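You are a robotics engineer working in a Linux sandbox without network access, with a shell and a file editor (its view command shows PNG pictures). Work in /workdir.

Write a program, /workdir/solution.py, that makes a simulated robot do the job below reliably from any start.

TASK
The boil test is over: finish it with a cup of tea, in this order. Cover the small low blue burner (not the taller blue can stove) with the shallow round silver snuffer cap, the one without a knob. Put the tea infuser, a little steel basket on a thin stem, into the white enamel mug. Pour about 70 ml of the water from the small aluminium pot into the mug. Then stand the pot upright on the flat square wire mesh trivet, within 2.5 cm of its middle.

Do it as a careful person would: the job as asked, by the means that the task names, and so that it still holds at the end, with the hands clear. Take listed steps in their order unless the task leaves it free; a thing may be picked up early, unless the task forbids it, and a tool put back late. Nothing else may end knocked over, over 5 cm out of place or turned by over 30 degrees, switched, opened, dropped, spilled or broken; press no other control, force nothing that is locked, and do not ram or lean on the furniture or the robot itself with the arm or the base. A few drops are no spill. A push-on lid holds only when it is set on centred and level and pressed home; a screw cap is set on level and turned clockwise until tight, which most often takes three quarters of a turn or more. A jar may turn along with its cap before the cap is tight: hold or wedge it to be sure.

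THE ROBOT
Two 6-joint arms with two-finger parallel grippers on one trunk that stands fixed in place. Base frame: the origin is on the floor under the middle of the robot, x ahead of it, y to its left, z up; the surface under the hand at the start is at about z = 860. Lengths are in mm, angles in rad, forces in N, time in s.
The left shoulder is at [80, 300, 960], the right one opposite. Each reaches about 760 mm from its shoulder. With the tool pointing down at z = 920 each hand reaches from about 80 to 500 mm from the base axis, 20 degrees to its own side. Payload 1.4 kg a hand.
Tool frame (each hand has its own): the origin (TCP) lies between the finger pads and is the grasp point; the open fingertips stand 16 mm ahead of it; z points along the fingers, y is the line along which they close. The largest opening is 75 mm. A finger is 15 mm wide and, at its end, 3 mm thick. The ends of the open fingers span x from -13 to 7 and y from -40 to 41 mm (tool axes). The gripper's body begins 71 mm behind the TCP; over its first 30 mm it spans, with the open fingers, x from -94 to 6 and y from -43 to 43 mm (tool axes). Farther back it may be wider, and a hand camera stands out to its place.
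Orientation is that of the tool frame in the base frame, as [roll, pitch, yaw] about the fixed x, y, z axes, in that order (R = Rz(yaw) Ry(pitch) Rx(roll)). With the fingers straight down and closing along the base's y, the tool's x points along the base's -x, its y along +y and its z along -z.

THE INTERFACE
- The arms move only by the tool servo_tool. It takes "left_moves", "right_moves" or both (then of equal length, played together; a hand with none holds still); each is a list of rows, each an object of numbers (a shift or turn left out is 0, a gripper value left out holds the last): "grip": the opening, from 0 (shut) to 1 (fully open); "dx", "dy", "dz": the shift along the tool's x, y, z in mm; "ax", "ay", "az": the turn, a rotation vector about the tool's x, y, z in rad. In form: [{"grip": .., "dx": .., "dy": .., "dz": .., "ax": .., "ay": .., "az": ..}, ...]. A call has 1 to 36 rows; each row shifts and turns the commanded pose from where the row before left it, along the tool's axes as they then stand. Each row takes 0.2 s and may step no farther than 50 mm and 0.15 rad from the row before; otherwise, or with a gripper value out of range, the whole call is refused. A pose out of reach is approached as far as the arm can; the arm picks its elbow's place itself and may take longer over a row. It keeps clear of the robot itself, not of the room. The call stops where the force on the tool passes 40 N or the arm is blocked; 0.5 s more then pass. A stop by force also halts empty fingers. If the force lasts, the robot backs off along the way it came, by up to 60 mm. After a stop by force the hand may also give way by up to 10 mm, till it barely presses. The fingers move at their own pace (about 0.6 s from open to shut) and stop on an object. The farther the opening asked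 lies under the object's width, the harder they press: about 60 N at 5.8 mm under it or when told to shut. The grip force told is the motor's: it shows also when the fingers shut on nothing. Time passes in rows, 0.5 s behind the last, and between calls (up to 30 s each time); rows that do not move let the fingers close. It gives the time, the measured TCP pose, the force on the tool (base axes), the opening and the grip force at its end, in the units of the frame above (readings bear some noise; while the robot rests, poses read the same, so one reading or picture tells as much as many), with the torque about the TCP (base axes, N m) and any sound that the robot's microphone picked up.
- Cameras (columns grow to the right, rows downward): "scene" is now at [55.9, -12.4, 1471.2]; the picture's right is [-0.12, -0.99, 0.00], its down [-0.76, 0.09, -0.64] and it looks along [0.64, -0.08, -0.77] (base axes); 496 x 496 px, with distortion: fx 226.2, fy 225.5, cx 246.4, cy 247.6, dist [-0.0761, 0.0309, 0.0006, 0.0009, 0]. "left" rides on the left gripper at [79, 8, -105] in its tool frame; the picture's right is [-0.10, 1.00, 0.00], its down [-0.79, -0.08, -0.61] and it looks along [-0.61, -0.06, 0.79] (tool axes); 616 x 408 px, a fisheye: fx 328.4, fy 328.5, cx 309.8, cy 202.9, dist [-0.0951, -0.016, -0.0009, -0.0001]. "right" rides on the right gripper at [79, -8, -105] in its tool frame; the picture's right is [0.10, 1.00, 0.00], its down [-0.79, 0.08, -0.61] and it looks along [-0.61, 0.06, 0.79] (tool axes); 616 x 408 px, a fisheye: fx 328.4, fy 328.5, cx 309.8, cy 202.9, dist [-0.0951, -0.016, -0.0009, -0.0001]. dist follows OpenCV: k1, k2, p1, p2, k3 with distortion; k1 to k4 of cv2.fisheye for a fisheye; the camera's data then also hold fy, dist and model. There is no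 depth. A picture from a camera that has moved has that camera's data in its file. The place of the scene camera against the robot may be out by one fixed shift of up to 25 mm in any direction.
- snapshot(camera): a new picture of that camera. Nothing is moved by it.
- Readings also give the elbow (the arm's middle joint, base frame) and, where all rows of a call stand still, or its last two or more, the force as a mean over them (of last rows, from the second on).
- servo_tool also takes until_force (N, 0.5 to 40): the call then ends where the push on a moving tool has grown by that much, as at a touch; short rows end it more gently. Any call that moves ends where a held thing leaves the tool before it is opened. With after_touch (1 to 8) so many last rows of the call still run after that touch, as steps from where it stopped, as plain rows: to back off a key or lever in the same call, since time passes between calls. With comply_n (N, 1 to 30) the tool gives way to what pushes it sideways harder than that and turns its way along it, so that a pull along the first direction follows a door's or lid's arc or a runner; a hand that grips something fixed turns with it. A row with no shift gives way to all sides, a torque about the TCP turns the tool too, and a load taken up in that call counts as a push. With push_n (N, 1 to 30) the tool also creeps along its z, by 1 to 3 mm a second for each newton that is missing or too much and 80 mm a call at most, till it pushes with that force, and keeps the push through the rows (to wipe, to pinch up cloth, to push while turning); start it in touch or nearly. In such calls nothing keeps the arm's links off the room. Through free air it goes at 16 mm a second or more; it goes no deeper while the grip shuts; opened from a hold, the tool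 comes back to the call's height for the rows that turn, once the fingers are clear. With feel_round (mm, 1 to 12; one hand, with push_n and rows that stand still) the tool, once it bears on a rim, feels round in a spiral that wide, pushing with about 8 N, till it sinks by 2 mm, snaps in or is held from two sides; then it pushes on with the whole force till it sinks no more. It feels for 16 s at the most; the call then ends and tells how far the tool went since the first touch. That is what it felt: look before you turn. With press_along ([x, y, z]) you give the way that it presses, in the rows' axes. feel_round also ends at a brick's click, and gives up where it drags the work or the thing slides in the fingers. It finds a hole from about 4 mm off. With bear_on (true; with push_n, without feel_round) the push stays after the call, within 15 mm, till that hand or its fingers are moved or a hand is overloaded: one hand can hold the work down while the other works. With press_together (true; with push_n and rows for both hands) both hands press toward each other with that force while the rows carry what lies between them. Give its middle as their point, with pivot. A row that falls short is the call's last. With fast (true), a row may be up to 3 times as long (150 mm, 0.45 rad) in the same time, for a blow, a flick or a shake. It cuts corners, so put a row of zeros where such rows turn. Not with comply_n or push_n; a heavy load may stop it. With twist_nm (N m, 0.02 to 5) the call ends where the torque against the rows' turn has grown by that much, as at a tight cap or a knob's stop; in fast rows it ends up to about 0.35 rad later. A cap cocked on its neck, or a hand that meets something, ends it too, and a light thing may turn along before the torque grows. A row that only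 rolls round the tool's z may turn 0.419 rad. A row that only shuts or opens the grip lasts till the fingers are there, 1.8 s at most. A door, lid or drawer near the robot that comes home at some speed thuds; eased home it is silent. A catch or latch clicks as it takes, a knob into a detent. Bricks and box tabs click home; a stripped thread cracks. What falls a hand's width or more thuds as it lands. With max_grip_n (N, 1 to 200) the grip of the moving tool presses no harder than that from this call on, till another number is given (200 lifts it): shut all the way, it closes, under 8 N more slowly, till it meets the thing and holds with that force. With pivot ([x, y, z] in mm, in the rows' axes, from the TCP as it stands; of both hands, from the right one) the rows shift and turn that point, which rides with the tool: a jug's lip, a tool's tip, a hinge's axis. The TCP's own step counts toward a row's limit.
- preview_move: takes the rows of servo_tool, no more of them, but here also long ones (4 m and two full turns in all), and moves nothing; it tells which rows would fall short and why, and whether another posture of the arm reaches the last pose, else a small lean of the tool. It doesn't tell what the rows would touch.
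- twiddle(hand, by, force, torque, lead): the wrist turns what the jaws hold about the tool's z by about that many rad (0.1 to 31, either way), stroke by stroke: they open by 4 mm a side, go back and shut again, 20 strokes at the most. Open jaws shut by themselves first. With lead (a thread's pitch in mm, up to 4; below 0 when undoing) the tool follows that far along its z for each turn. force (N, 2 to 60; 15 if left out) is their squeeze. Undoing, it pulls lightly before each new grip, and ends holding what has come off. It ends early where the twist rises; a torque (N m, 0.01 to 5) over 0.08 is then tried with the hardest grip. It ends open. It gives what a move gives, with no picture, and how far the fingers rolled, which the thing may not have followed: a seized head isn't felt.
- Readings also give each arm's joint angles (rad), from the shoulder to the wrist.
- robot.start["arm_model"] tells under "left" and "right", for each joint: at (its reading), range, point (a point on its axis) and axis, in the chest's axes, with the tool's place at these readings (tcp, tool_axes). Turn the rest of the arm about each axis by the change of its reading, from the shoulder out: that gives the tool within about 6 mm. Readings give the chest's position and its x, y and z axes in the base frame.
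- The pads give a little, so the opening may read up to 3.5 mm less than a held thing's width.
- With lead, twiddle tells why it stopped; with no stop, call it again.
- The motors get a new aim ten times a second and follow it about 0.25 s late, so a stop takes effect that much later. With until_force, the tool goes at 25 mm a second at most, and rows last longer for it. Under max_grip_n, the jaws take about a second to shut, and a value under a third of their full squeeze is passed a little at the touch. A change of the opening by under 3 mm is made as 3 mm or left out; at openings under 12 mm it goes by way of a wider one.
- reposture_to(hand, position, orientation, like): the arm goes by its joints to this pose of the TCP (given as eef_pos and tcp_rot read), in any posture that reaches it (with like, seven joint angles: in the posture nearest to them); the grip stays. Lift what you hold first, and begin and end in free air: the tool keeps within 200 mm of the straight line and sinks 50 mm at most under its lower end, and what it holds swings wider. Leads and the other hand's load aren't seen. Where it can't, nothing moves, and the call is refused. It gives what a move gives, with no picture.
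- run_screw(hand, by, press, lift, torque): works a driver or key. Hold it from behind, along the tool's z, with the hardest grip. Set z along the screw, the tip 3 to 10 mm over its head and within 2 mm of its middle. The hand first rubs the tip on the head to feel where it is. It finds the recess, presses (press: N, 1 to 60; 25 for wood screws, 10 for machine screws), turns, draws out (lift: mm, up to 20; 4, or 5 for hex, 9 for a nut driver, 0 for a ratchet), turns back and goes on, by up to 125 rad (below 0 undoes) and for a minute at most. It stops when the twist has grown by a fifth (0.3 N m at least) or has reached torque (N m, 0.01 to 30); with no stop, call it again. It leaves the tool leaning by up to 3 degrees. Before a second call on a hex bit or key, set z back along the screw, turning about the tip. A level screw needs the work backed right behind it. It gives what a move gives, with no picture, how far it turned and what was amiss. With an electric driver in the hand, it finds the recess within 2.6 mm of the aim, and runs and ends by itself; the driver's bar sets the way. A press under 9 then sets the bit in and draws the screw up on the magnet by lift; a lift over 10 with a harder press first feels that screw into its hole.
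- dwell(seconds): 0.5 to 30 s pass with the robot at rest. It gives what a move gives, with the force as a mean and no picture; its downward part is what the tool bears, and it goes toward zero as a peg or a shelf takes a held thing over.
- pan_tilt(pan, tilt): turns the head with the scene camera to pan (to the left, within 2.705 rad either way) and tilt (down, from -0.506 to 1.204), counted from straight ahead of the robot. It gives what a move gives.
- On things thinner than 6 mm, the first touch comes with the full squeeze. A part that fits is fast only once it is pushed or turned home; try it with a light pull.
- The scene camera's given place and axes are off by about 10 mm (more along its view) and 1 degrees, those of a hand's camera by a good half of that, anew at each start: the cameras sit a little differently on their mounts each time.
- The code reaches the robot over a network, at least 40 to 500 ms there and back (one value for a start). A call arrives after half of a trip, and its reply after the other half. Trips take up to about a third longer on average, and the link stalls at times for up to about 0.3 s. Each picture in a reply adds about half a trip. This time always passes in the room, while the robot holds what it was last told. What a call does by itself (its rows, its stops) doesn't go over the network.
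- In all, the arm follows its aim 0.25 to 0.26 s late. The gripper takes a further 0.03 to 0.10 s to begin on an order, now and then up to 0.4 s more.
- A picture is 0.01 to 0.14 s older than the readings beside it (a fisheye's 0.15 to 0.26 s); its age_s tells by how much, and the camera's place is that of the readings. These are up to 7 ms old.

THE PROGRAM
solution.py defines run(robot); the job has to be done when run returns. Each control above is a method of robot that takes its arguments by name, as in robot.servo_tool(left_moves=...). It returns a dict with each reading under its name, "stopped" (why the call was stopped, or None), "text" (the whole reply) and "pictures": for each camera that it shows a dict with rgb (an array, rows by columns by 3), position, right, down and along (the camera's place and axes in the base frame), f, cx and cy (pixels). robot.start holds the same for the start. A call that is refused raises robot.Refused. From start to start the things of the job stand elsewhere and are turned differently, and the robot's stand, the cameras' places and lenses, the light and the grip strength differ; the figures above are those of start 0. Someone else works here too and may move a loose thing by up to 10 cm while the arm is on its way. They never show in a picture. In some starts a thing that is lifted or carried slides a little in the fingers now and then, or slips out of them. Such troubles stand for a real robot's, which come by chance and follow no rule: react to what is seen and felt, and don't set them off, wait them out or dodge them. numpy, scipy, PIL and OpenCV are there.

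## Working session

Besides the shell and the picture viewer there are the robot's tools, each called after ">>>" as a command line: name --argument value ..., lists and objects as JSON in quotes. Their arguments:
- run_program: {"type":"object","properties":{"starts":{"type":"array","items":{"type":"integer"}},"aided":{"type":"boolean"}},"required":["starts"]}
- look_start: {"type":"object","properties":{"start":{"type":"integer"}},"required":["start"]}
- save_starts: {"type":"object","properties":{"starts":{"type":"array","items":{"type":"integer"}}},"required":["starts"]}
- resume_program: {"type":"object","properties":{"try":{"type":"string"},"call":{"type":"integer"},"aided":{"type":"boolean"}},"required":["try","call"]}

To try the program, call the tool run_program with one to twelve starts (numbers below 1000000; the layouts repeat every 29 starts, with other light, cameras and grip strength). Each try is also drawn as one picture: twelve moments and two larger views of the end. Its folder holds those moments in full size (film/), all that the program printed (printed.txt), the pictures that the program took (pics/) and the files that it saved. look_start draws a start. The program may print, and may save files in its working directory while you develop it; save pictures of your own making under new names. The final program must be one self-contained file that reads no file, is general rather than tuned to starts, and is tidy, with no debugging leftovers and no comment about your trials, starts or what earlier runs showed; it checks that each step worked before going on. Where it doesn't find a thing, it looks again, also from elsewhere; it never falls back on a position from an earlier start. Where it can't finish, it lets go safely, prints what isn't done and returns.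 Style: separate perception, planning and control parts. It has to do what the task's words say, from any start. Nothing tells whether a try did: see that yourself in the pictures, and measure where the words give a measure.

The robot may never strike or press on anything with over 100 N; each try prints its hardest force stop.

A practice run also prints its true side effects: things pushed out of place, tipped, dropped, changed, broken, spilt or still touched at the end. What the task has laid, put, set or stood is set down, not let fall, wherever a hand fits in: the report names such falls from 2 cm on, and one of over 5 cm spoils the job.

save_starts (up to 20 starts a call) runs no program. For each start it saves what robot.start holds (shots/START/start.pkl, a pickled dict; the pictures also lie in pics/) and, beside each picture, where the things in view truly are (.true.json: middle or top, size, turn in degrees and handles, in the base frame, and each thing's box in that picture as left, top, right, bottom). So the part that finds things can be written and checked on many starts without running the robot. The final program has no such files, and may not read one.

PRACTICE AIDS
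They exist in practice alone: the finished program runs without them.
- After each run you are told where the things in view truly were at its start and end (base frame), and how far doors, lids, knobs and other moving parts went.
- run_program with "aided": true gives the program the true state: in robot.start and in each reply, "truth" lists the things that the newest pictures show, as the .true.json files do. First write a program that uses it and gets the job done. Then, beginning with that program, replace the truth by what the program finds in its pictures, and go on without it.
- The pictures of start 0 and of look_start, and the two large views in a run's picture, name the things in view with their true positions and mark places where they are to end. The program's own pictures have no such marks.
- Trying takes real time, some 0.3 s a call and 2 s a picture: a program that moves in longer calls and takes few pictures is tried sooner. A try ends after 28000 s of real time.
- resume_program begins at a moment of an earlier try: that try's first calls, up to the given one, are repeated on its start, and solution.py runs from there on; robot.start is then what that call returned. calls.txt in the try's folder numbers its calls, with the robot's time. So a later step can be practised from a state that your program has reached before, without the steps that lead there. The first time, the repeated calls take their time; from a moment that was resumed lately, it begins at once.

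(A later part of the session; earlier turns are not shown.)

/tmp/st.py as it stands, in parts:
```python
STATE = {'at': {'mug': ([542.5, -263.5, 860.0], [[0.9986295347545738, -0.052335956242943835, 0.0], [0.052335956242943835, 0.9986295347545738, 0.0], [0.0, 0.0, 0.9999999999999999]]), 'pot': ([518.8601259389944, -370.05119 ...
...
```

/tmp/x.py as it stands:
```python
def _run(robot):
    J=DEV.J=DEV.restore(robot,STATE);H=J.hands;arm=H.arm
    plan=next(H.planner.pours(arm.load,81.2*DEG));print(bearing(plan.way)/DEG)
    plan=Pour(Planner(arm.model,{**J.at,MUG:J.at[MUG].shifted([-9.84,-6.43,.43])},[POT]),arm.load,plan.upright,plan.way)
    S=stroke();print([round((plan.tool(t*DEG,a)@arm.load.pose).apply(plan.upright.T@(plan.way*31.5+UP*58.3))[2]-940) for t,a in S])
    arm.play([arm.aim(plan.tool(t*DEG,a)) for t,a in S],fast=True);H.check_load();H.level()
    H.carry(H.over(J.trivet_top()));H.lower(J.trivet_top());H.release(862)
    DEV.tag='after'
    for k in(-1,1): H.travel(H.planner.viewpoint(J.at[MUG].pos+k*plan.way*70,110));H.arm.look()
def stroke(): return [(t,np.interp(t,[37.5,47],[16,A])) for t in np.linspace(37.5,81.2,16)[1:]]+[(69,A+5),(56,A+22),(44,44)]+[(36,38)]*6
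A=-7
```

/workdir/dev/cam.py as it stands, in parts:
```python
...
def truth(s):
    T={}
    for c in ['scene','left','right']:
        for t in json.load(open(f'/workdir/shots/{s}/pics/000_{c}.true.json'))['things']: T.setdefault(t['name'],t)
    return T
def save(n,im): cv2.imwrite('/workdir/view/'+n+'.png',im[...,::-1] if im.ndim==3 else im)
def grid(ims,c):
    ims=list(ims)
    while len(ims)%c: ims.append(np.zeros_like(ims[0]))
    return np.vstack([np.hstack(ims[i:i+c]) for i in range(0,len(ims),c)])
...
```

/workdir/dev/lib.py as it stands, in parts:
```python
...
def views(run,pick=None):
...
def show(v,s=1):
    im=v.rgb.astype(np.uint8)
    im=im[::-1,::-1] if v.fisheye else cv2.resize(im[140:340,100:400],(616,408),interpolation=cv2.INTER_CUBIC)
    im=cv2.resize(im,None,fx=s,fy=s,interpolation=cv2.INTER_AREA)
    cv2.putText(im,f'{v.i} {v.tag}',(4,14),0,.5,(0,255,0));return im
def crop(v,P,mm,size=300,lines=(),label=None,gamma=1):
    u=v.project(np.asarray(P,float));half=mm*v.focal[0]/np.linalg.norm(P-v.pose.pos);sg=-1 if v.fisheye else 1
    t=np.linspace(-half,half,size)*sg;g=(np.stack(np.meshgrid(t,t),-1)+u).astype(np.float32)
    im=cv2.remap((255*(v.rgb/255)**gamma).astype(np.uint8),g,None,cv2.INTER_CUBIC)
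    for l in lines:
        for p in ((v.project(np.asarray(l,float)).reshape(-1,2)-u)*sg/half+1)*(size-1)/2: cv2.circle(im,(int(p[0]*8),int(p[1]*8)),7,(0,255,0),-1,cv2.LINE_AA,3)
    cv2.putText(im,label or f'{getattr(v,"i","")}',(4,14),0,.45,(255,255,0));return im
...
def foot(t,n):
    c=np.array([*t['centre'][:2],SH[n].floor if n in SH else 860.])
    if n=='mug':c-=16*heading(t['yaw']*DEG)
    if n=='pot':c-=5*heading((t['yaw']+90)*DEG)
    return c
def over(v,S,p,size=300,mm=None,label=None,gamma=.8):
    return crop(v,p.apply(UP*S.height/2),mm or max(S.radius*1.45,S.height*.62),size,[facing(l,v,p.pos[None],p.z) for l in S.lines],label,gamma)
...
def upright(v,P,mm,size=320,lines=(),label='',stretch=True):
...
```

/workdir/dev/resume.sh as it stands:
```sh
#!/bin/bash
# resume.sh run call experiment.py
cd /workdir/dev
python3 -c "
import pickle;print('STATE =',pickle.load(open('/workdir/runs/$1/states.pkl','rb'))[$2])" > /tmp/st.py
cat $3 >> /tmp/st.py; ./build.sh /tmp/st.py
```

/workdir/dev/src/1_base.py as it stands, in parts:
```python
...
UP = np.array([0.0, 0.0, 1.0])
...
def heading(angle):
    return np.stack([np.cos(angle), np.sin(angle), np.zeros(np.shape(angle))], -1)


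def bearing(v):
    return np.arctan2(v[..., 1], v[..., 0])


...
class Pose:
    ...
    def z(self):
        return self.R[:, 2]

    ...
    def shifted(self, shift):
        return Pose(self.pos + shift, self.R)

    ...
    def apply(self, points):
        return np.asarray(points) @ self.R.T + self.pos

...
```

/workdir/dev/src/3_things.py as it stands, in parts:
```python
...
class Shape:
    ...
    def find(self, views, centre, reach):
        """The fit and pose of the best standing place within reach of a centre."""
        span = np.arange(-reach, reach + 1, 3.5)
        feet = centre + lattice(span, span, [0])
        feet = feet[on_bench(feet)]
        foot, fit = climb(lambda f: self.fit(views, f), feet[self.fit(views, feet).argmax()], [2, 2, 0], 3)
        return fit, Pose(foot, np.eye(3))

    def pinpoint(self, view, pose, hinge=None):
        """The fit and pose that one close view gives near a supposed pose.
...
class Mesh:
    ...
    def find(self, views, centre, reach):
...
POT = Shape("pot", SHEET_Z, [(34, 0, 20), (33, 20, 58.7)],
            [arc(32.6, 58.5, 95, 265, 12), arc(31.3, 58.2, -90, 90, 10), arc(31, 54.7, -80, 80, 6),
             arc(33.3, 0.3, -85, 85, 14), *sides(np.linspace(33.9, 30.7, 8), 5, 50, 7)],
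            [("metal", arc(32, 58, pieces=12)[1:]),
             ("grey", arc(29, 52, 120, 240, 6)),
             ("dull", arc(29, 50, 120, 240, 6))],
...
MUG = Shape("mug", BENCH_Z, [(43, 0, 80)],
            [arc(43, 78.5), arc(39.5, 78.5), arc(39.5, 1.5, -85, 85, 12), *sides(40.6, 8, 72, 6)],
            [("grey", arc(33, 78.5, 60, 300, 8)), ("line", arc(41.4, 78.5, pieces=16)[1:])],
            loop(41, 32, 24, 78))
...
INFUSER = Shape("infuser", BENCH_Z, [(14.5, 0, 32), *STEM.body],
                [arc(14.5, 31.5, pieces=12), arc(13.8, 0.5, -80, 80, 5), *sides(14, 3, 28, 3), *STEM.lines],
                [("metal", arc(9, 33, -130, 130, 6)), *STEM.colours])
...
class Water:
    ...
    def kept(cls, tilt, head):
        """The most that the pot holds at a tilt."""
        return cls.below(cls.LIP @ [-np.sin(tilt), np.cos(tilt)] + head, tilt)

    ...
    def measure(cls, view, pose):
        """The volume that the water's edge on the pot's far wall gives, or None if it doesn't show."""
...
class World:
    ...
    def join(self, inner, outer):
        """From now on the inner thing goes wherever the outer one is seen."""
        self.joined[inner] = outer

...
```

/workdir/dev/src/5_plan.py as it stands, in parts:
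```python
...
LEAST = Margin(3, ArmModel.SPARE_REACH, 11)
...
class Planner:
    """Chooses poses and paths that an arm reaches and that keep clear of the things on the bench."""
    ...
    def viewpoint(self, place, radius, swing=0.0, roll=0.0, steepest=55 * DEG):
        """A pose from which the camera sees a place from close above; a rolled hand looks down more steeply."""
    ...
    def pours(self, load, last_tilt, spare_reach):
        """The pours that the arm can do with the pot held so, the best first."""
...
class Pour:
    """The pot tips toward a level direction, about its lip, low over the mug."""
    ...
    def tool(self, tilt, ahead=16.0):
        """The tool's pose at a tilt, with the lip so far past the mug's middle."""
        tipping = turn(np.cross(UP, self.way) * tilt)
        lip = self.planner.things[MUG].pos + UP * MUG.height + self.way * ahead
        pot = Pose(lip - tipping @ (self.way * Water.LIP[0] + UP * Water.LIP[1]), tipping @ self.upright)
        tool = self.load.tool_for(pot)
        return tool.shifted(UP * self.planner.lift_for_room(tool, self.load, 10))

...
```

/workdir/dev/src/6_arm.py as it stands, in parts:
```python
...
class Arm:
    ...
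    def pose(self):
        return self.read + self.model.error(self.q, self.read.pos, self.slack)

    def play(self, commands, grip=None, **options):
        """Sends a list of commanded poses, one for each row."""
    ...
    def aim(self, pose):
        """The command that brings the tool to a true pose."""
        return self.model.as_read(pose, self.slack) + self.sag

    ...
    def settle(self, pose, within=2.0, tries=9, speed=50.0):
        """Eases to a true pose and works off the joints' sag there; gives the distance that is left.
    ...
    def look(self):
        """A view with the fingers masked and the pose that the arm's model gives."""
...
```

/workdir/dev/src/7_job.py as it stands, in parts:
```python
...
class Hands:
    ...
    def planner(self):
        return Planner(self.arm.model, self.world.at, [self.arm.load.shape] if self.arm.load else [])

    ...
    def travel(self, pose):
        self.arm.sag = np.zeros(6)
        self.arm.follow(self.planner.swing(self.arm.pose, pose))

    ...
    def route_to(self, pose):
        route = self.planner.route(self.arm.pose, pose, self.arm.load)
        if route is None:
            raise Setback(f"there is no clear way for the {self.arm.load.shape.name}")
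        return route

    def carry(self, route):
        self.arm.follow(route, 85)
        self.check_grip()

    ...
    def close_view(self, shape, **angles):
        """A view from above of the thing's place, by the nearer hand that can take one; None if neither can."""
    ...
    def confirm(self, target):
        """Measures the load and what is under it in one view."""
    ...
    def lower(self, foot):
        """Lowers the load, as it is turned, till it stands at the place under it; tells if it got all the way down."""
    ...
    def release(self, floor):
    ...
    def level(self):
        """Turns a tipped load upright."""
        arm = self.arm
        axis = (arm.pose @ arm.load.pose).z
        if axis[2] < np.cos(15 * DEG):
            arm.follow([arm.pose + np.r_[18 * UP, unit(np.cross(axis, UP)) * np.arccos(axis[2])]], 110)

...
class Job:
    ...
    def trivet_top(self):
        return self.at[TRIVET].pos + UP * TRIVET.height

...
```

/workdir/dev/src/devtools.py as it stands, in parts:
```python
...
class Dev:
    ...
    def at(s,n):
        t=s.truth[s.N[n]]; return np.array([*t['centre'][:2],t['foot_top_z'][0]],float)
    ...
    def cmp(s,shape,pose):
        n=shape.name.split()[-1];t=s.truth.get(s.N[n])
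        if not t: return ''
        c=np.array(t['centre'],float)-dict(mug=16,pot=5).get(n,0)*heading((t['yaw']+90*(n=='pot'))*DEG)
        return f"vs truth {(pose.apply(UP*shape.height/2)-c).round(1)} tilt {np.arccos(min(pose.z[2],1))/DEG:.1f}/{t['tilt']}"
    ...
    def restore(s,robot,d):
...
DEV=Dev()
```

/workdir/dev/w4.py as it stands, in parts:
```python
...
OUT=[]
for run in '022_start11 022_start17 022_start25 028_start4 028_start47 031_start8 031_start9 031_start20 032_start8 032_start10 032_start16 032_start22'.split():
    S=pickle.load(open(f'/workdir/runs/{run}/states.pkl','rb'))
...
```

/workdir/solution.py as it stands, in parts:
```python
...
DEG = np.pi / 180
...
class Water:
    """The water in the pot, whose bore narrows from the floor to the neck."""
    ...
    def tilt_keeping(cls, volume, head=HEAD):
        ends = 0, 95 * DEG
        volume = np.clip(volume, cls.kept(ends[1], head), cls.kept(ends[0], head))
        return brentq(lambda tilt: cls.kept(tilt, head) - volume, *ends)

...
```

View /workdir/view/a.png

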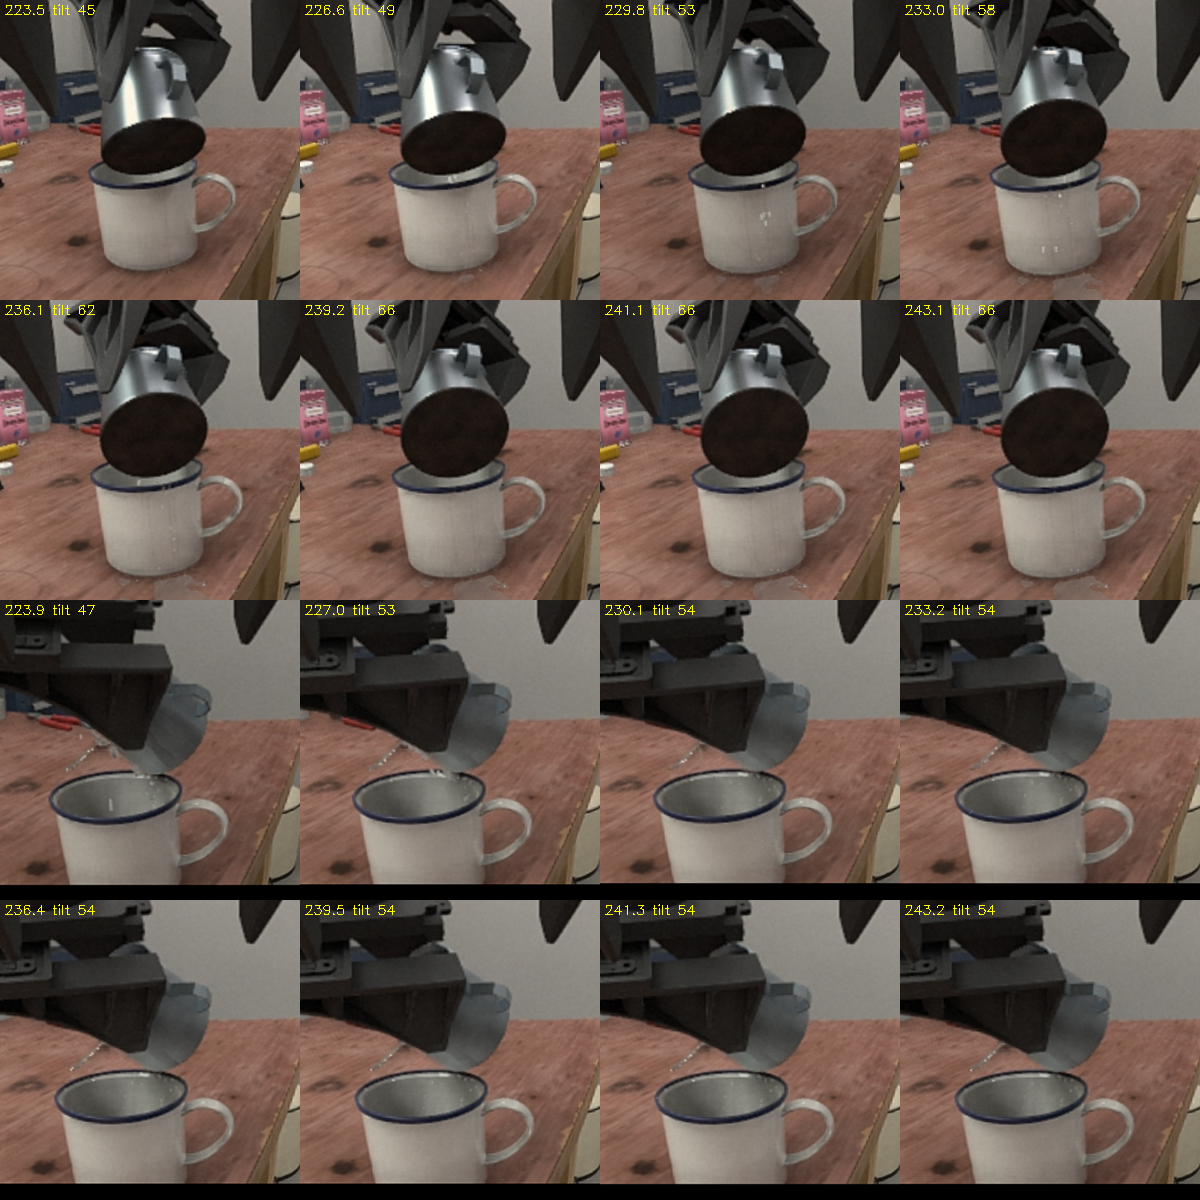

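```bash
cd /workdir/dev; for r in 016_start5 017_start5 023_start25 024_start25 025_start25 026_start25 027_start25 029_start4 030_start4; do echo "# $r"; tail -4 ../runs/$r/solution.py | grep -v "DEV.tag='after'\|Water.measure\|for r in\|for k in" | cut -c1-260; done; cat > w6.py <<'E'
from lib import *
ims=[]
for r in('023_start25','024_start25','025_start25','026_start25','027_start25','028_start4','029_start4','030_start4'):
  try: V=views(r,lambda i,d:d['tag']=='after')
  except Exception as e: print(r,e);continue
  if V:
    v=V[1] if r[:3] in('025','026','027') else V[0]
    im=show(v,.55)[60:].copy();cv2.putText(im,r,(4,14),0,.5,(0,255,0));ims.append(im)
save('a',grid(ims,3))
for V in(85,93,105,120):
  print(V,[round(Water.tilt_keeping(V,h)/DEG,1) for h in(-4,0,2,4,6.5,8)],round(Water.tilt_keeping(V-70)/DEG,1))
E
python3 w6.py && echo ok; grep -h "water" ../runs/04[4-8]*/log.txt | grep -o "water [0-9] \[[^]]*\]" | awk -F'[][]' '{split($2,a," "); if(a[1]>60) printf "%d ",a[1]}'
```

```text
# 016_start5
_run = run  #DEV
def run(robot): DEV.run(_run, robot)  #DEV
def _run(robot):
    print(robot.start['text'][:700]); print({k:v for k,v in robot.start.items() if k not in('text','pictures','truth','arm_model') and not k.startswith(('left','right'))})
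# 017_start5
            for name,j in J.items():
                Arm.JIGGLE=np.outer(j,UP);print(side,name)
                H.travel(p.shifted(-42*p.z))
                for q in(p.shifted(-42*p.z),p.shifted(-22*p.z),p,p.shifted(15*UP)): a.settle(q,1.5,8)
# 023_start25
        c=arm.command;arm.play([c@Pose(np.zeros(3),turn(UP*a*DEG)) for a in np.arange(1,11)*5.5]);print(DEV.say('pot'))
    c=arm.command;arm.play([c]*10)
    ax=(arm.pose@arm.load.pose).z;print(ax)
    arm.play([c+np.r_[0,0,0,0,-a*DEG,0] for a in np.arange(1,9)*3]);arm.play([arm.command]*20);H.check_load()
# 024_start25
    H.carry(plan.tool(0));arm.follow([plan.tool(t*DEG) for t in range(0,103,6)],80);arm.play([arm.command]*20);H.check_load()
def _run(robot):
    J=DEV.J=DEV.restore(robot,STATE);H=J.hands;arm=H.arm
    H.level();dump(H)
# 025_start25
    H.take(POT,J.can_serve(0));dump(H)
FAST=False
def stroke(p): return p.stroke(36*DEG,72*DEG)
# 026_start25
    H.take(POT,J.can_serve(0));dump(H)
FAST=True
def stroke(p): return [p.tool(t*DEG) for t in np.linspace(36,77,15)[1:]]+[p.tool(t*DEG,20) for t in(62,48,40,40,40)]
# 027_start25
    H.take(POT,J.can_serve(0));dump(H)
FAST=True
def stroke(p): return [p.tool(t*DEG,np.interp(t,[55,77],[16,20])) for t in np.linspace(36,77,15)[1:]]+[p.tool(t*DEG,a) for t,a in[(65,25),(52,40),(40,44)]+[(32,38)]*6]
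# 029_start4
def stroke(): return [(t,np.interp(t,[37.5,47],[16,A])) for t in np.linspace(37.5,81.2,16)[1:]]+[(69,A+5),(56,A+22),(44,44)]+[(36,38)]*6
A=3
# 030_start4
def stroke(): return [(t,np.interp(t,[37.5,47],[16,A])) for t in np.linspace(37.5,81.2,16)[1:]]+[(69,A+5),(56,A+22),(44,44)]+[(36,38)]*6
A=-7
85 [38.6, 43.7, 46.3, 48.9, 52.3, 54.3] 85.4
93 [36.0, 41.2, 43.8, 46.4, 49.7, 51.7] 79.9
105 [31.5, 37.1, 39.9, 42.6, 45.9, 47.9] 72.9
120 [25.1, 31.1, 34.1, 37.1, 40.6, 42.7] 65.6
ok
92 95 94 97 98 96 95 93 92 90 97 92 95 99 91 95 89 95 
```

View /workdir/view/a.png

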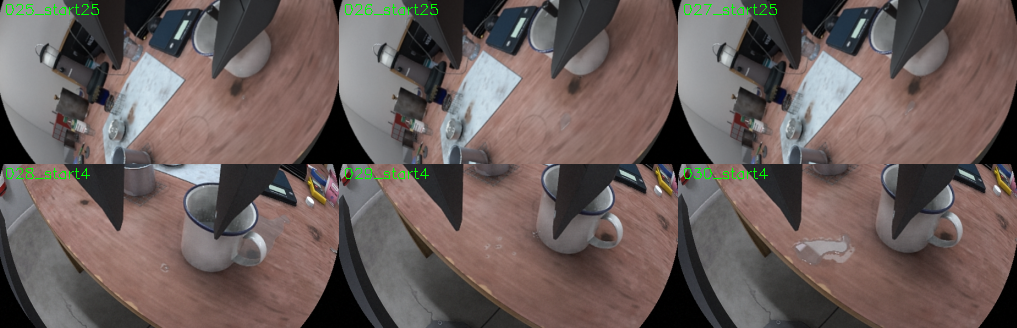

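```bash
cd /workdir/dev; cat > weir.py <<'E'
from lib import *
from scipy.interpolate import RegularGridInterpolator as RG
TT=np.arange(0,101,2.);HH=np.arange(-30,25,1.)
K=np.array([[Water.kept(t*DEG,h) for h in HH] for t in TT])
def head(t,V):
    i=int(t//2);f=t/2-i;return np.interp(V,K[i]*(1-f)+K[i+1]*f+1e-6*HH,HH)
def sim(V,first,S,k=.37,show=False):
    dt=.01;T=np.arange(0,.2*len(S)+.5,dt);ts=.2*np.arange(len(S)+1)
    th=gaussian_filter1d(np.interp(T,ts,[first]+[s[0] for s in S]),7,mode='nearest');ah=gaussian_filter1d(np.interp(T,ts,[S[0][1]]+[s[1] for s in S]),7,mode='nearest')
    V0=V;o=[]
    for i,t in enumerate(th):
        h=max(head(t,V),0);s=h/np.sin(t*DEG);Q=k*4/3*s*np.sqrt(60*s)*np.sqrt(2*9810*h)/1000;V-=Q*dt
        if show and i%20==0 and Q>0: o.append(f't{t:.0f} h{h:.1f} Q{Q:.0f} V{V0-V:.1f} a{ah[i]:.0f} e{ah[i]-58*np.sin(t*DEG):.0f}')
    if show: print(' | '.join(o))
    return V0-V
def old(first,last):
    tilts=np.linspace(first,last,int((last-first)/2.9+1.5))[1:]
    return [(t,np.interp(t-first,[0,10],[16,4])) for t in tilts]+[(last-b,a) for b,a in[(12,9),(25,26),(37,44)]+[(45,38)]*6]
if __name__=='__main__':
    for k in(.25,.3,.37): print(k,sim(93,36,old(36,79.9),k))
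    sim(93,36,old(36,79.9),.3,True)
E
python3 weir.py
```

```text
0.25 65.80002320981163
0.3 67.94084385261411
0.37 70.10088335606538
t42 h0.5 Q0 V0.0 a9 e-30 | t45 h2.7 Q5 V0.5 a6 e-35 | t48 h4.5 Q14 V2.4 a4 e-39 | t51 h5.8 Q22 V6.0 a4 e-41 | t54 h6.8 Q28 V11.0 a4 e-43 | t56 h7.4 Q31 V16.9 a4 e-44 | t59 h7.8 Q33 V23.4 a4 e-46 | t62 h8.0 Q34 V30.1 a4 e-47 | t65 h8.1 Q33 V36.8 a4 e-49 | t68 h8.2 Q32 V43.3 a4 e-50 | t71 h8.1 Q31 V49.6 a4 e-51 | t74 h8.0 Q30 V55.7 a4 e-52 | t77 h7.9 Q28 V61.4 a4 e-53 | t78 h6.6 Q20 V66.5 a5 e-52
```

```bash
cd /workdir/dev; cat > x10.py <<'E'
def _run(robot):
    J=DEV.restore(robot,STATE);H=J.hands;arm=H.arm
    pot=arm.pose@arm.load.pose
    plan=min(H.planner.pours(arm.load,LAST*DEG,LEAST.reach),key=lambda p:np.linalg.norm((p.tool(FIRST*DEG)-arm.pose)[3:]))
    plan=Pour(Planner(arm.model,{**J.at,MUG:H.confirm(MUG)},[POT]),arm.load,plan.upright,plan.way)
    S=stroke(FIRST,LAST)
    arm.settle(plan.tool(S[0][0]*DEG,S[0][1]))
    print('WAY',bearing(plan.way)/DEG,[round((plan.tool(t*DEG,a)@arm.load.pose).apply(plan.upright.T@(plan.way*31.5+UP*58.3))[2]-940) for t,a in S])
    arm.play([arm.aim(plan.tool(t*DEG,a)) for t,a in S[1:]],fast=True);H.level()
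    H.carry(H.route_to(H.over(J.trivet_top())));H.lower(J.trivet_top());H.release(862)
    for sw,r in((0,0),(35,-90),(-35,90)):
        v=H.close_view(POT,swing=sw*DEG,roll=r*DEG,steepest=55*DEG)
        if v: print('WATER',Water.measure(v,POT.pinpoint(v,POT.find([v],J.at[POT].pos,20)[1])[1]))
    DEV.tag='after'
    for k in(-1,1): H.travel(H.planner.viewpoint(J.at[MUG].pos+k*plan.way*70,110) or arm.pose);H.arm.look()
BACK=lambda last:[(last-b,a) for b,a in[(12,9),(25,26),(37,44)]+[(45,38)]*6]
def old(first,last): return [(t,np.interp(t-first,[0,10],[16,4])) for t in np.linspace(first,last,int((last-first)/2.9+1.5))]+BACK(last)
def kick(first,last,A=4,up=15,step=2.7,a0=(16,13,8)):
    return [(first,a0[0]),(first+up*.55,a0[1]),(first+up,a0[2])]+[(t,A) for t in np.linspace(first+up,last,int((last-first-up)/step+1.5))[1:]]+BACK(last)
E
cat > px.sh <<'E'
#!/bin/bash
# px.sh run call 'stroke expr'
cd /workdir/dev
read F L < <(grep "^pour" ../runs/$1/log.txt | tail -1 | awk '{print $3,$4}')
(cat x10.py; echo "FIRST,LAST=$F,$L"; echo "stroke=$3") > /tmp/x.py; ./resume.sh $1 $2 /tmp/x.py
E
chmod +x px.sh; cat > top.py <<'E'
from lib import *
import re
ims=[]
for p in sys.argv[1:]:
 for r in sorted(glob.glob(f'/workdir/runs/{p}*')):
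  L=open(r+'/log.txt').read();n=r.split('/')[-1]
  w=heading(float((re.findall(r'WAY (\S+)',L) or re.findall(r'^pour .* way (\S+)',L,re.M))[-1])*DEG)
  print(n,re.findall(r'WAY \S+ (.*)',L),[x[:4] for x in re.findall(r'(?:WATER|POURED) (\S+)',L)])
  for v in views(n,lambda i,d:d['tag']=='after'):
    m=foot(v.truth['mug'],'mug');k=np.sign((v.pose.pos+v.pose.z*(860-v.pose.pos[2])/v.pose.z[2]-m)@w)
    ims.append(crop(v,m+k*w*55,100,240,label=n+(' far' if k>0 else ' near')))
save('a',grid(ims,min(len(ims),6)))
E
./px.sh 057_start79 201 old
```

```text
2061 ../solution.py
```

>>> resume_program --try "057_start79" --call 201 --aided true

```text
start 79: the program ran to its end; ended at 392 s after 2 calls; force stops 0; side effects: pot is still touched; picture: runs/058_start79/film.png
truly, at the start (base frame, mm): silver snuffer cap middle [608.0, 112.0, 871.0], turned -24.0 degrees; small blue burner middle [647.0, 26.0, 873.0], turned 22.0 degrees; steel tea infuser middle [441.0, 216.0, 912.0], turned 26.0 degrees; enamel mug middle [480.0, -254.0, 900.0], turned 77.0 degrees; aluminium pot middle [713.0, -103.0, 891.0], turned 1.0 degrees; mesh trivet top top [495.0, -20.0, 862.0], turned -90.0 degrees; lighter trigger middle [617.0, 440.0, 881.0], slid to -0.0 (shut 0.0, open 3.0); green long lighter middle [619.0, 413.0, 870.0], turned -86.0 degrees; square mesh trivet middle [495.0, -20.0, 861.0], turned -90.0 degrees; stopwatch start button middle [717.0, 442.0, 878.0], slid to -0.0 (shut 0.0, open 2.0); aluminium pot lid middle [745.0, 355.0, 870.0], turned -90.0 degrees; stopwatch reset button middle [722.0, 465.0, 878.0], slid to -0.0 (shut 0.0, open 2.0); scale power button middle [669.0, -232.0, 876.0], slid to -0.0 (shut 0.0, open 2.0);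 grey stopwatch middle [735.0, 450.0, 868.0], turned -102.0 degrees; scale tare button middle [693.0, -315.0, 876.0], slid to -0.0 (shut 0.0, open 2.0); small measuring cup middle [795.0, 255.0, 880.0], turned -70.0 degrees
truly, at the end (base frame, mm): silver snuffer cap middle [646.0, 26.0, 879.0], turned -29.0 degrees; small blue burner middle [647.0, 26.0, 873.0], turned 22.0 degrees; steel tea infuser middle [481.0, -267.0, 916.0], turned -26.0 degrees; enamel mug middle [480.0, -254.0, 900.0], turned 77.0 degrees; aluminium pot middle [474.0, -276.0, 996.0], turned 14.0 degrees; mesh trivet top top [495.0, -20.0, 862.0], turned -90.0 degrees; scale power button middle [669.0, -232.0, 876.0], slid to -0.0 (shut 0.0, open 2.0); scale tare button middle [693.0, -315.0, 876.0], slid to -0.0 (shut 0.0, open 2.0); black digital scale middle [736.0, -257.0, 869.0], turned -74.0 degrees; square mesh trivet middle [495.0, -20.0, 861.0], turned -90.0 degrees; white bottle cap middle [740.0, -395.0, 867.0], turned -90.0 degrees; teaspoon middle [605.0, -550.0, 867.0], turned -87.0 degrees; aluminium heat sheet middle [694.0, -21.0, 861.0], turned -90.0 degrees; green long lighter middle [619.0, 413.0, 870.0], turned -86.0 degrees; dark weighing dish middle [853.0, -231.0, 875.0], turned -90.0 degrees; clear water bottle middle [852.0, -121.0, 958.0], turned -90.0 degrees
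truly, parts that move: lighter trigger slides from 0 (shut) to 3 (open) mm: -0 at the start, -0 to -0 on the way, -0 at the end; stopwatch start button slides from 0 (shut) to 2 (open) mm: -0 at the start, -0 to -0 on the way, -0 at the end; stopwatch reset button slides from 0 (shut) to 2 (open) mm: -0 at the start, -0 to -0 on the way, -0 at the end; scale power button slides from 0 (shut) to 2 (open) mm: -0 at the start, -0 to -0 on the way, -0 at the end; scale tare button slides from 0 (shut) to 2 (open) mm: -0 at the start, -0 to -0 on the way, -0 at the end
CRASH Traceback (most recent call last):
  File "solution.py", line 175, in run
    try: main(s.wrap(robot))
         ~~~~^^^^^^^^^^^^^^^
  File "solution.py", line 2045, in _run
    plan=Pour(Planner(arm.model,{**J.at,MUG:H.confirm(MUG)},[POT]),arm.load,plan.upright,plan.way)
                                            ~~~~~~~~~^^^^^
  File "solution.py", line 1726, in confirm
    raise Setback(f"the {target.name} isn't under the {self.arm.load.shape.name}")
<run_path>.Setback: the mug isn't under the pot
```

```bash
cd /workdir/dev; ./px.sh 057_start79 201 kick
```

```text
2061 ../solution.py
```

>>> resume_program --try "057_start79" --call 201 --aided true

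```text
start 79: the program ran to its end; ended at 471 s after 37 calls; force stops 0; side effects: none; picture: runs/059_start79/film.png
truly, at the start (base frame, mm): silver snuffer cap middle [608.0, 112.0, 871.0], turned -24.0 degrees; small blue burner middle [647.0, 26.0, 873.0], turned 22.0 degrees; steel tea infuser middle [441.0, 216.0, 912.0], turned 26.0 degrees; enamel mug middle [480.0, -254.0, 900.0], turned 77.0 degrees; aluminium pot middle [713.0, -103.0, 891.0], turned 1.0 degrees; mesh trivet top top [495.0, -20.0, 862.0], turned -90.0 degrees; lighter trigger middle [617.0, 440.0, 881.0], slid to -0.0 (shut 0.0, open 3.0); green long lighter middle [619.0, 413.0, 870.0], turned -86.0 degrees; square mesh trivet middle [495.0, -20.0, 861.0], turned -90.0 degrees; stopwatch start button middle [717.0, 442.0, 878.0], slid to -0.0 (shut 0.0, open 2.0); aluminium pot lid middle [745.0, 355.0, 870.0], turned -90.0 degrees; stopwatch reset button middle [722.0, 465.0, 878.0], slid to -0.0 (shut 0.0, open 2.0); scale power button middle [669.0, -232.0, 876.0], slid to -0.0 (shut 0.0, open 2.0); grey stopwatch middle [735.0, 450.0, 868.0], turned -102.0 degrees; scale tare button middle [693.0, -315.0, 876.0], slid to -0.0 (shut 0.0, open 2.0); small measuring cup middle [795.0, 255.0, 880.0], turned -70.0 degrees
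truly, at the end (base frame, mm): silver snuffer cap middle [646.0, 26.0, 879.0], turned -29.0 degrees; small blue burner middle [647.0, 26.0, 873.0], turned 22.0 degrees; steel tea infuser middle [466.0, -294.0, 916.0], turned 5.0 degrees; enamel mug middle [477.0, -253.0, 900.0], turned 80.0 degrees; aluminium pot middle [493.0, -16.0, 891.0], turned 31.0 degrees; mesh trivet top top [495.0, -20.0, 862.0], turned -90.0 degrees; square mesh trivet middle [495.0, -20.0, 861.0], turned -90.0 degrees; scale power button middle [669.0, -232.0, 876.0], slid to -0.0 (shut 0.0, open 2.0); black digital scale middle [736.0, -257.0, 869.0], turned -74.0 degrees; aluminium heat sheet middle [694.0, -21.0, 861.0], turned -90.0 degrees; lighter trigger middle [617.0, 440.0, 881.0], slid to -0.0 (shut 0.0, open 3.0); green long lighter middle [619.0, 413.0, 870.0], turned -86.0 degrees; white bottle cap middle [740.0, -395.0, 867.0], turned -90.0 degrees; small mesh pot stand middle [739.0, 18.0, 880.0], turned -62.0 degrees; teaspoon middle [605.0, -550.0, 867.0], turned -87.0 degrees; clear water bottle middle [852.0, -121.0, 958.0], turned -90.0 degrees
truly, parts that move: lighter trigger slides from 0 (shut) to 3 (open) mm: -0 at the start, -0 to -0 on the way, -0 at the end; stopwatch start button slides from 0 (shut) to 2 (open) mm: -0 at the start, -0 to -0 on the way, -0 at the end; stopwatch reset button slides from 0 (shut) to 2 (open) mm: -0 at the start, -0 to -0 on the way, -0 at the end; scale power button slides from 0 (shut) to 2 (open) mm: -0 at the start, -0 to -0 on the way, -0 at the end; scale tare button slides from 0 (shut) to 2 (open) mm: -0 at the start, -0 to -0 on the way, -0 at the end
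```

```bash
cd /workdir/dev; python3 top.py 058 059 && echo ok
```

```text
Traceback (most recent call last):
  File "/workdir/dev/top.py", line 7, in <module>
    w=heading(float((re.findall(r'WAY (\S+)',L) or re.findall(r'^pour .* way (\S+)',L,re.M))[-1])*DEG)
                    ~~~~~~~~~~~~~~~~~~~~~~~~~~~~~~~~~~~~~~~~~~~~~~~~~~~~~~~~~~~~~~~~~~~~~~~~^^^^
IndexError: list index out of range
```

```bash
cd /workdir/dev; python3 - <<'E'
s=open('x10.py').read()
s=s.replace("""    plan=Pour(Planner(arm.model,{**J.at,MUG:H.confirm(MUG)},[POT]),arm.load,plan.upright,plan.way)
""","""    arm.command=arm.read+arm.sag;arm.settle(plan.tool(FIRST*DEG).shifted(UP*8))
    m=H.confirm(MUG);t=DEV.truth['enamel mug'];off=(DEV.at('infuser')-DEV.at('mug')+16*heading(t['yaw']*DEG))
    J.at[INFUSER]=Pose(m.pos+off,np.eye(3));print('INF',off@plan.way,np.cross(plan.way,off)[2])
    plan=Pour(Planner(arm.model,{**J.at,MUG:m},[POT]),arm.load,plan.upright,plan.way)
""").replace("""    print('WAY'""","""    arm.look();print('ERR',DEV.cmp(POT,arm.pose@arm.load.pose),DEV.cmp(MUG,m))
    print('WAY'""")
open('x10.py','w').write(s)
E
./px.sh 057_start79 201 old
```

```text
2065 ../solution.py
```

>>> resume_program --try "057_start79" --call 201 --aided true

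```text
start 79: the program ran to its end; ended at 476 s after 41 calls; force stops 0; side effects: none; picture: runs/060_start79/film.png
truly, at the start (base frame, mm): silver snuffer cap middle [608.0, 112.0, 871.0], turned -24.0 degrees; small blue burner middle [647.0, 26.0, 873.0], turned 22.0 degrees; steel tea infuser middle [441.0, 216.0, 912.0], turned 26.0 degrees; enamel mug middle [480.0, -254.0, 900.0], turned 77.0 degrees; aluminium pot middle [713.0, -103.0, 891.0], turned 1.0 degrees; mesh trivet top top [495.0, -20.0, 862.0], turned -90.0 degrees; lighter trigger middle [617.0, 440.0, 881.0], slid to -0.0 (shut 0.0, open 3.0); green long lighter middle [619.0, 413.0, 870.0], turned -86.0 degrees; square mesh trivet middle [495.0, -20.0, 861.0], turned -90.0 degrees; stopwatch start button middle [717.0, 442.0, 878.0], slid to -0.0 (shut 0.0, open 2.0); aluminium pot lid middle [745.0, 355.0, 870.0], turned -90.0 degrees; stopwatch reset button middle [722.0, 465.0, 878.0], slid to -0.0 (shut 0.0, open 2.0); scale power button middle [669.0, -232.0, 876.0], slid to -0.0 (shut 0.0, open 2.0); grey stopwatch middle [735.0, 450.0, 868.0], turned -102.0 degrees; scale tare button middle [693.0, -315.0, 876.0], slid to -0.0 (shut 0.0, open 2.0); small measuring cup middle [795.0, 255.0, 880.0], turned -70.0 degrees
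truly, at the end (base frame, mm): silver snuffer cap middle [646.0, 26.0, 879.0], turned -29.0 degrees; small blue burner middle [647.0, 26.0, 873.0], turned 22.0 degrees; steel tea infuser middle [473.0, -295.0, 915.0], turned 12.0 degrees; enamel mug middle [480.0, -255.0, 900.0], turned 76.0 degrees; aluminium pot middle [498.0, -19.0, 891.0], turned 37.0 degrees; mesh trivet top top [495.0, -20.0, 862.0], turned -90.0 degrees; square mesh trivet middle [495.0, -20.0, 861.0], turned -90.0 degrees; scale power button middle [669.0, -232.0, 876.0], slid to -0.0 (shut 0.0, open 2.0); black digital scale middle [736.0, -257.0, 869.0], turned -74.0 degrees; aluminium heat sheet middle [694.0, -21.0, 861.0], turned -90.0 degrees; white bottle cap middle [740.0, -395.0, 867.0], turned -90.0 degrees; lighter trigger middle [617.0, 440.0, 881.0], slid to -0.0 (shut 0.0, open 3.0); green long lighter middle [619.0, 413.0, 870.0], turned -86.0 degrees; small mesh pot stand middle [739.0, 18.0, 880.0], turned -62.0 degrees; teaspoon middle [605.0, -550.0, 867.0], turned -87.0 degrees; clear water bottle middle [852.0, -121.0, 958.0], turned -90.0 degrees
truly, parts that move: lighter trigger slides from 0 (shut) to 3 (open) mm: -0 at the start, -0 to -0 on the way, -0 at the end; stopwatch start button slides from 0 (shut) to 2 (open) mm: -0 at the start, -0 to -0 on the way, -0 at the end; stopwatch reset button slides from 0 (shut) to 2 (open) mm: -0 at the start, -0 to -0 on the way, -0 at the end; scale power button slides from 0 (shut) to 2 (open) mm: -0 at the start, -0 to -0 on the way, -0 at the end; scale tare button slides from 0 (shut) to 2 (open) mm: -0 at the start, -0 to -0 on the way, -0 at the end
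```

```bash
cd /workdir/dev; grep "INF\|ERR" ../runs/060*/log.txt; python3 top.py 060 && echo ok
```

```text
INF -22.35903726696143 -10.43572796919453
ERR vs truth [ 2.2 -0.9  8.3] tilt 35.9/36 vs truth [-1.1 -1.6  4.2] tilt 0.0/0
060_start79 ['[87, 85, 83, 78, 72, 70, 67, 63, 61, 59, 56, 54, 52, 49, 47, 45, 56, 74, 58, 63, 63, 63, 63, 63, 63]'] ['33.9', '37.2', '33.0']
ok
```

```bash
cd /workdir/dev; python3 top.py 057 059 060; cat > w7.py <<'E'
from weir import *
BACK=lambda last:[(last-b,a) for b,a in[(12,9),(25,26),(37,44)]+[(45,38)]*6]
def kick(first,last,A=4,up=15,step=2.7,a0=(16,13,8)):
    return [(first+up*.55,a0[1]),(first+up,a0[2])]+[(t,A) for t in np.linspace(first+up,last,int((last-first-up)/step+1.5))[1:]]+BACK(last)
print(sim(93,36,old(36,79.9),.35))
for up,step in((15,2.7),(16,2.9),(17,2.9)): print(up,step,sim(93,36,kick(36,79.9,up=up,step=step),.35,up==16))
E
python3 w7.py
```

```text
057_start73 [] ['69.0']
057_start79 [] ['69.3']
059_start79 ['[71, 58, 51, 49, 47, 45, 44, 43, 43, 42, 42, 41, 41, 40, 44, 62, 82, 87, 87, 87, 87, 87, 87]'] ['33.0', '33.0', '33.9']
060_start79 ['[87, 85, 83, 78, 72, 70, 67, 63, 61, 59, 56, 54, 52, 49, 47, 45, 56, 74, 58, 63, 63, 63, 63, 63, 63]'] ['33.9', '37.2', '33.0']
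69.55672167367132
15 2.7 70.48891103308412
t45 h2.6 Q6 V0.2 a12 e-28 | t51 h6.8 Q34 V4.4 a8 e-37 | t55 h7.5 Q38 V11.9 a5 e-43 | t58 h7.6 Q37 V19.5 a4 e-45 | t60 h7.6 Q36 V26.8 a4 e-46 | t63 h7.6 Q34 V33.8 a4 e-48 | t66 h7.5 Q33 V40.5 a4 e-49 | t69 h7.4 Q31 V46.9 a4 e-50 | t72 h7.3 Q29 V53.0 a4 e-51 | t74 h7.2 Q28 V58.7 a4 e-52 | t77 h7.1 Q26 V64.1 a4 e-53 | t78 h5.8 Q18 V68.8 a5 e-52
16 2.9 69.95562673384535
17 2.9 69.32110573463426
```

View /workdir/view/a.png

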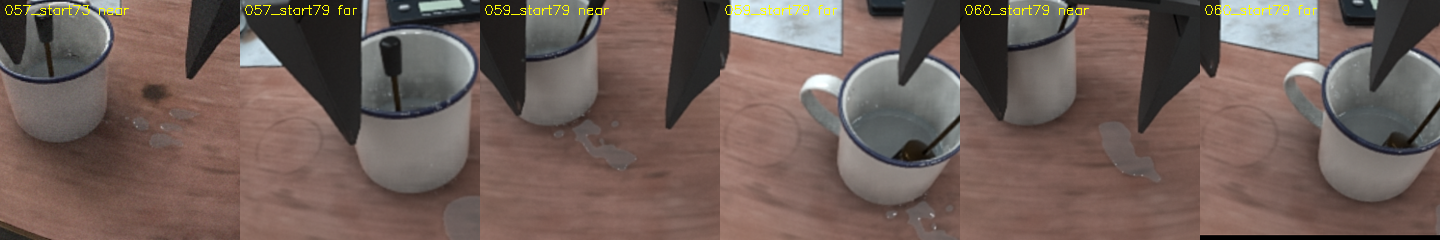

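```bash
cd /workdir/dev; head -22 ../runs/060*/log.txt | cut -c1-170; sed -n 200,214p ../runs/060*/calls.txt | tr '\n' ';'; echo; head -14 ../runs/060*/calls.txt | tr '\n' ';'; echo; grep -n "DEV" src/6_arm.py | cut -c1-220; sed -n 88,100p ../runs/057_start79/log.txt | cut -c1-150
```

```text
   settle 34.9 14.9 5.1 [-0.2  0.2  1.3] 0.5 sag 28.0
  v0 load 0.52 gap 62.2 [-0.4 -0.1  0.2  0.   0. ] vs truth [ 2.3 -1.1  7. ] tilt 36.1/36
  confirm 0.59 [-9.5   0.33  4.25] vs truth [-1.1 -1.6  4.2] tilt 0.0/0
INF -22.35903726696143 -10.43572796919453
   settle -0.4 [-0.  -0.7 -1.6] 0.4 sag 27.7
ERR vs truth [ 2.2 -0.9  8.3] tilt 35.9/36 vs truth [-1.1 -1.6  4.2] tilt 0.0/0
WAY 57.69398813218248 [87, 85, 83, 78, 72, 70, 67, 63, 61, 59, 56, 54, 52, 49, 47, 45, 56, 74, 58, 63, 63, 63, 63, 63, 63]
   settle -15.7 -3.0 [-1.1 -0.3  0.8] 1.1 sag 13.1
   settle [-1.  -0.3  0.5] 1.1 sag 13.1
   settle -3.3 -2.5 -2.7 [-3.2 -2.8 -2.7] 0.7 sag 6.4
  down [3.18 2.79 1.71] lag [-14.11  -4.88   3.45]
WATER 33.915053071241154
WATER 37.2381424743673
WATER 33.08210564042141
USE 257 MB 3 s cpu 476 s 41 calls
200 389.7 s servo_tool;201 390.4 s servo_tool;202 395.6 s servo_tool;203 398.0 s servo_tool;204 400.0 s servo_tool;205 401.8 s servo_tool;206 402.6 s servo_tool;207 402.6 s snapshot;208 405.7 s servo_tool;209 407.4 s servo_tool;210 408.2 s servo_tool;211 408.3 s snapshot;212 413.8 s servo_tool;213 416.1 s servo_tool;214 422.9 s servo_tool;
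1 3.0 s servo_tool;2 5.0 s servo_tool;3 5.8 s servo_tool;4 5.8 s snapshot;5 8.5 s servo_tool;6 11.5 s servo_tool;7 13.3 s servo_tool;8 14.1 s servo_tool;9 14.1 s snapshot;10 16.7 s servo_tool;11 16.8 s snapshot;12 19.9 s servo_tool;13 20.6 s servo_tool;14 20.7 s snapshot;
31:        self.reply = reply  #DEV
48:            DEV.lag.append((self.side, [self.kin.inverse(c)[0] for c in commands[first:first + 36]], self.q, DEV.t, bool(self.load), DEV.calls, (self.command - self.read)[:3], self.read.pos))  #DEV
50:                print("  STOP", DEV.calls, self.side, self.pose.pos.round(1), self.reply["text"][:400])  #DEV
85:            DEV.offs.append((pose - self.pose)[:3].round(1))  #DEV
88:        print("   settle", *[o[2] for o in DEV.offs[:-1]], DEV.offs[-1], round(np.linalg.norm((pose - self.pose)[3:]) / DEG, 1), "sag", self.sag[2].round(1)); DEV.offs.clear()  #DEV
110:        DEV.view(view, self)  #DEV
   settle 1.0 0.4 0.4 0.3 [ 0.2  0.5 -0.5] 0.2 sag -4.6
  shut 62.2 [-0.7   0.07  1.14] lag [ 0.89 -0.13 -6.13] vs truth [ 4.3 -1.5  0.8] tilt 0.0/0
   settle 10.8 [ 1.2 -1.9  1.5] 0.5 sag 4.0
  v31 load 0.46 gap 62.2 [ 3.  -0.1  0.1  0.   0. ] vs truth [ 3.2 -1.8 -0.4] tilt 0.2/0
  route 28 49
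   settle 10.1 3.6 [-0.9 -1.5 -1.6] 0.3 sag 14.9
  v32 load 0.45 gap 62.2 [ 0.6 -0.2 -1.   0.   0. ] vs truth [ 1.8 -0.2  4.2] tilt 0.1/0
  v32 tri 0.60 [7 4]
   settle -25.8 -24.2 -22.9 -22.5 -22.4 -22.2 -22.4 -22.8 [ -0.5  -0.  -22.2] 3.1 sag -16.0
  v33 load 0.49 gap 62.2 [-0.3  0.3  0.3  0.   0. ] vs truth [ 0.5 -3.5  4.3] tilt 3.1/3
  v33 mug 0.33 sight 0.6 wide 0.33 [10 -4] | snu 0.49 [-4 -4] | tri 0.58 [ 1 -4]
  route 0 7
   settle -26.2 -21.8 -21.7 -21.8 -21.5 -21.3 -21.4 -21.5 [ -1.   -0.2 -21.1] 4.2 sag -16.0
```

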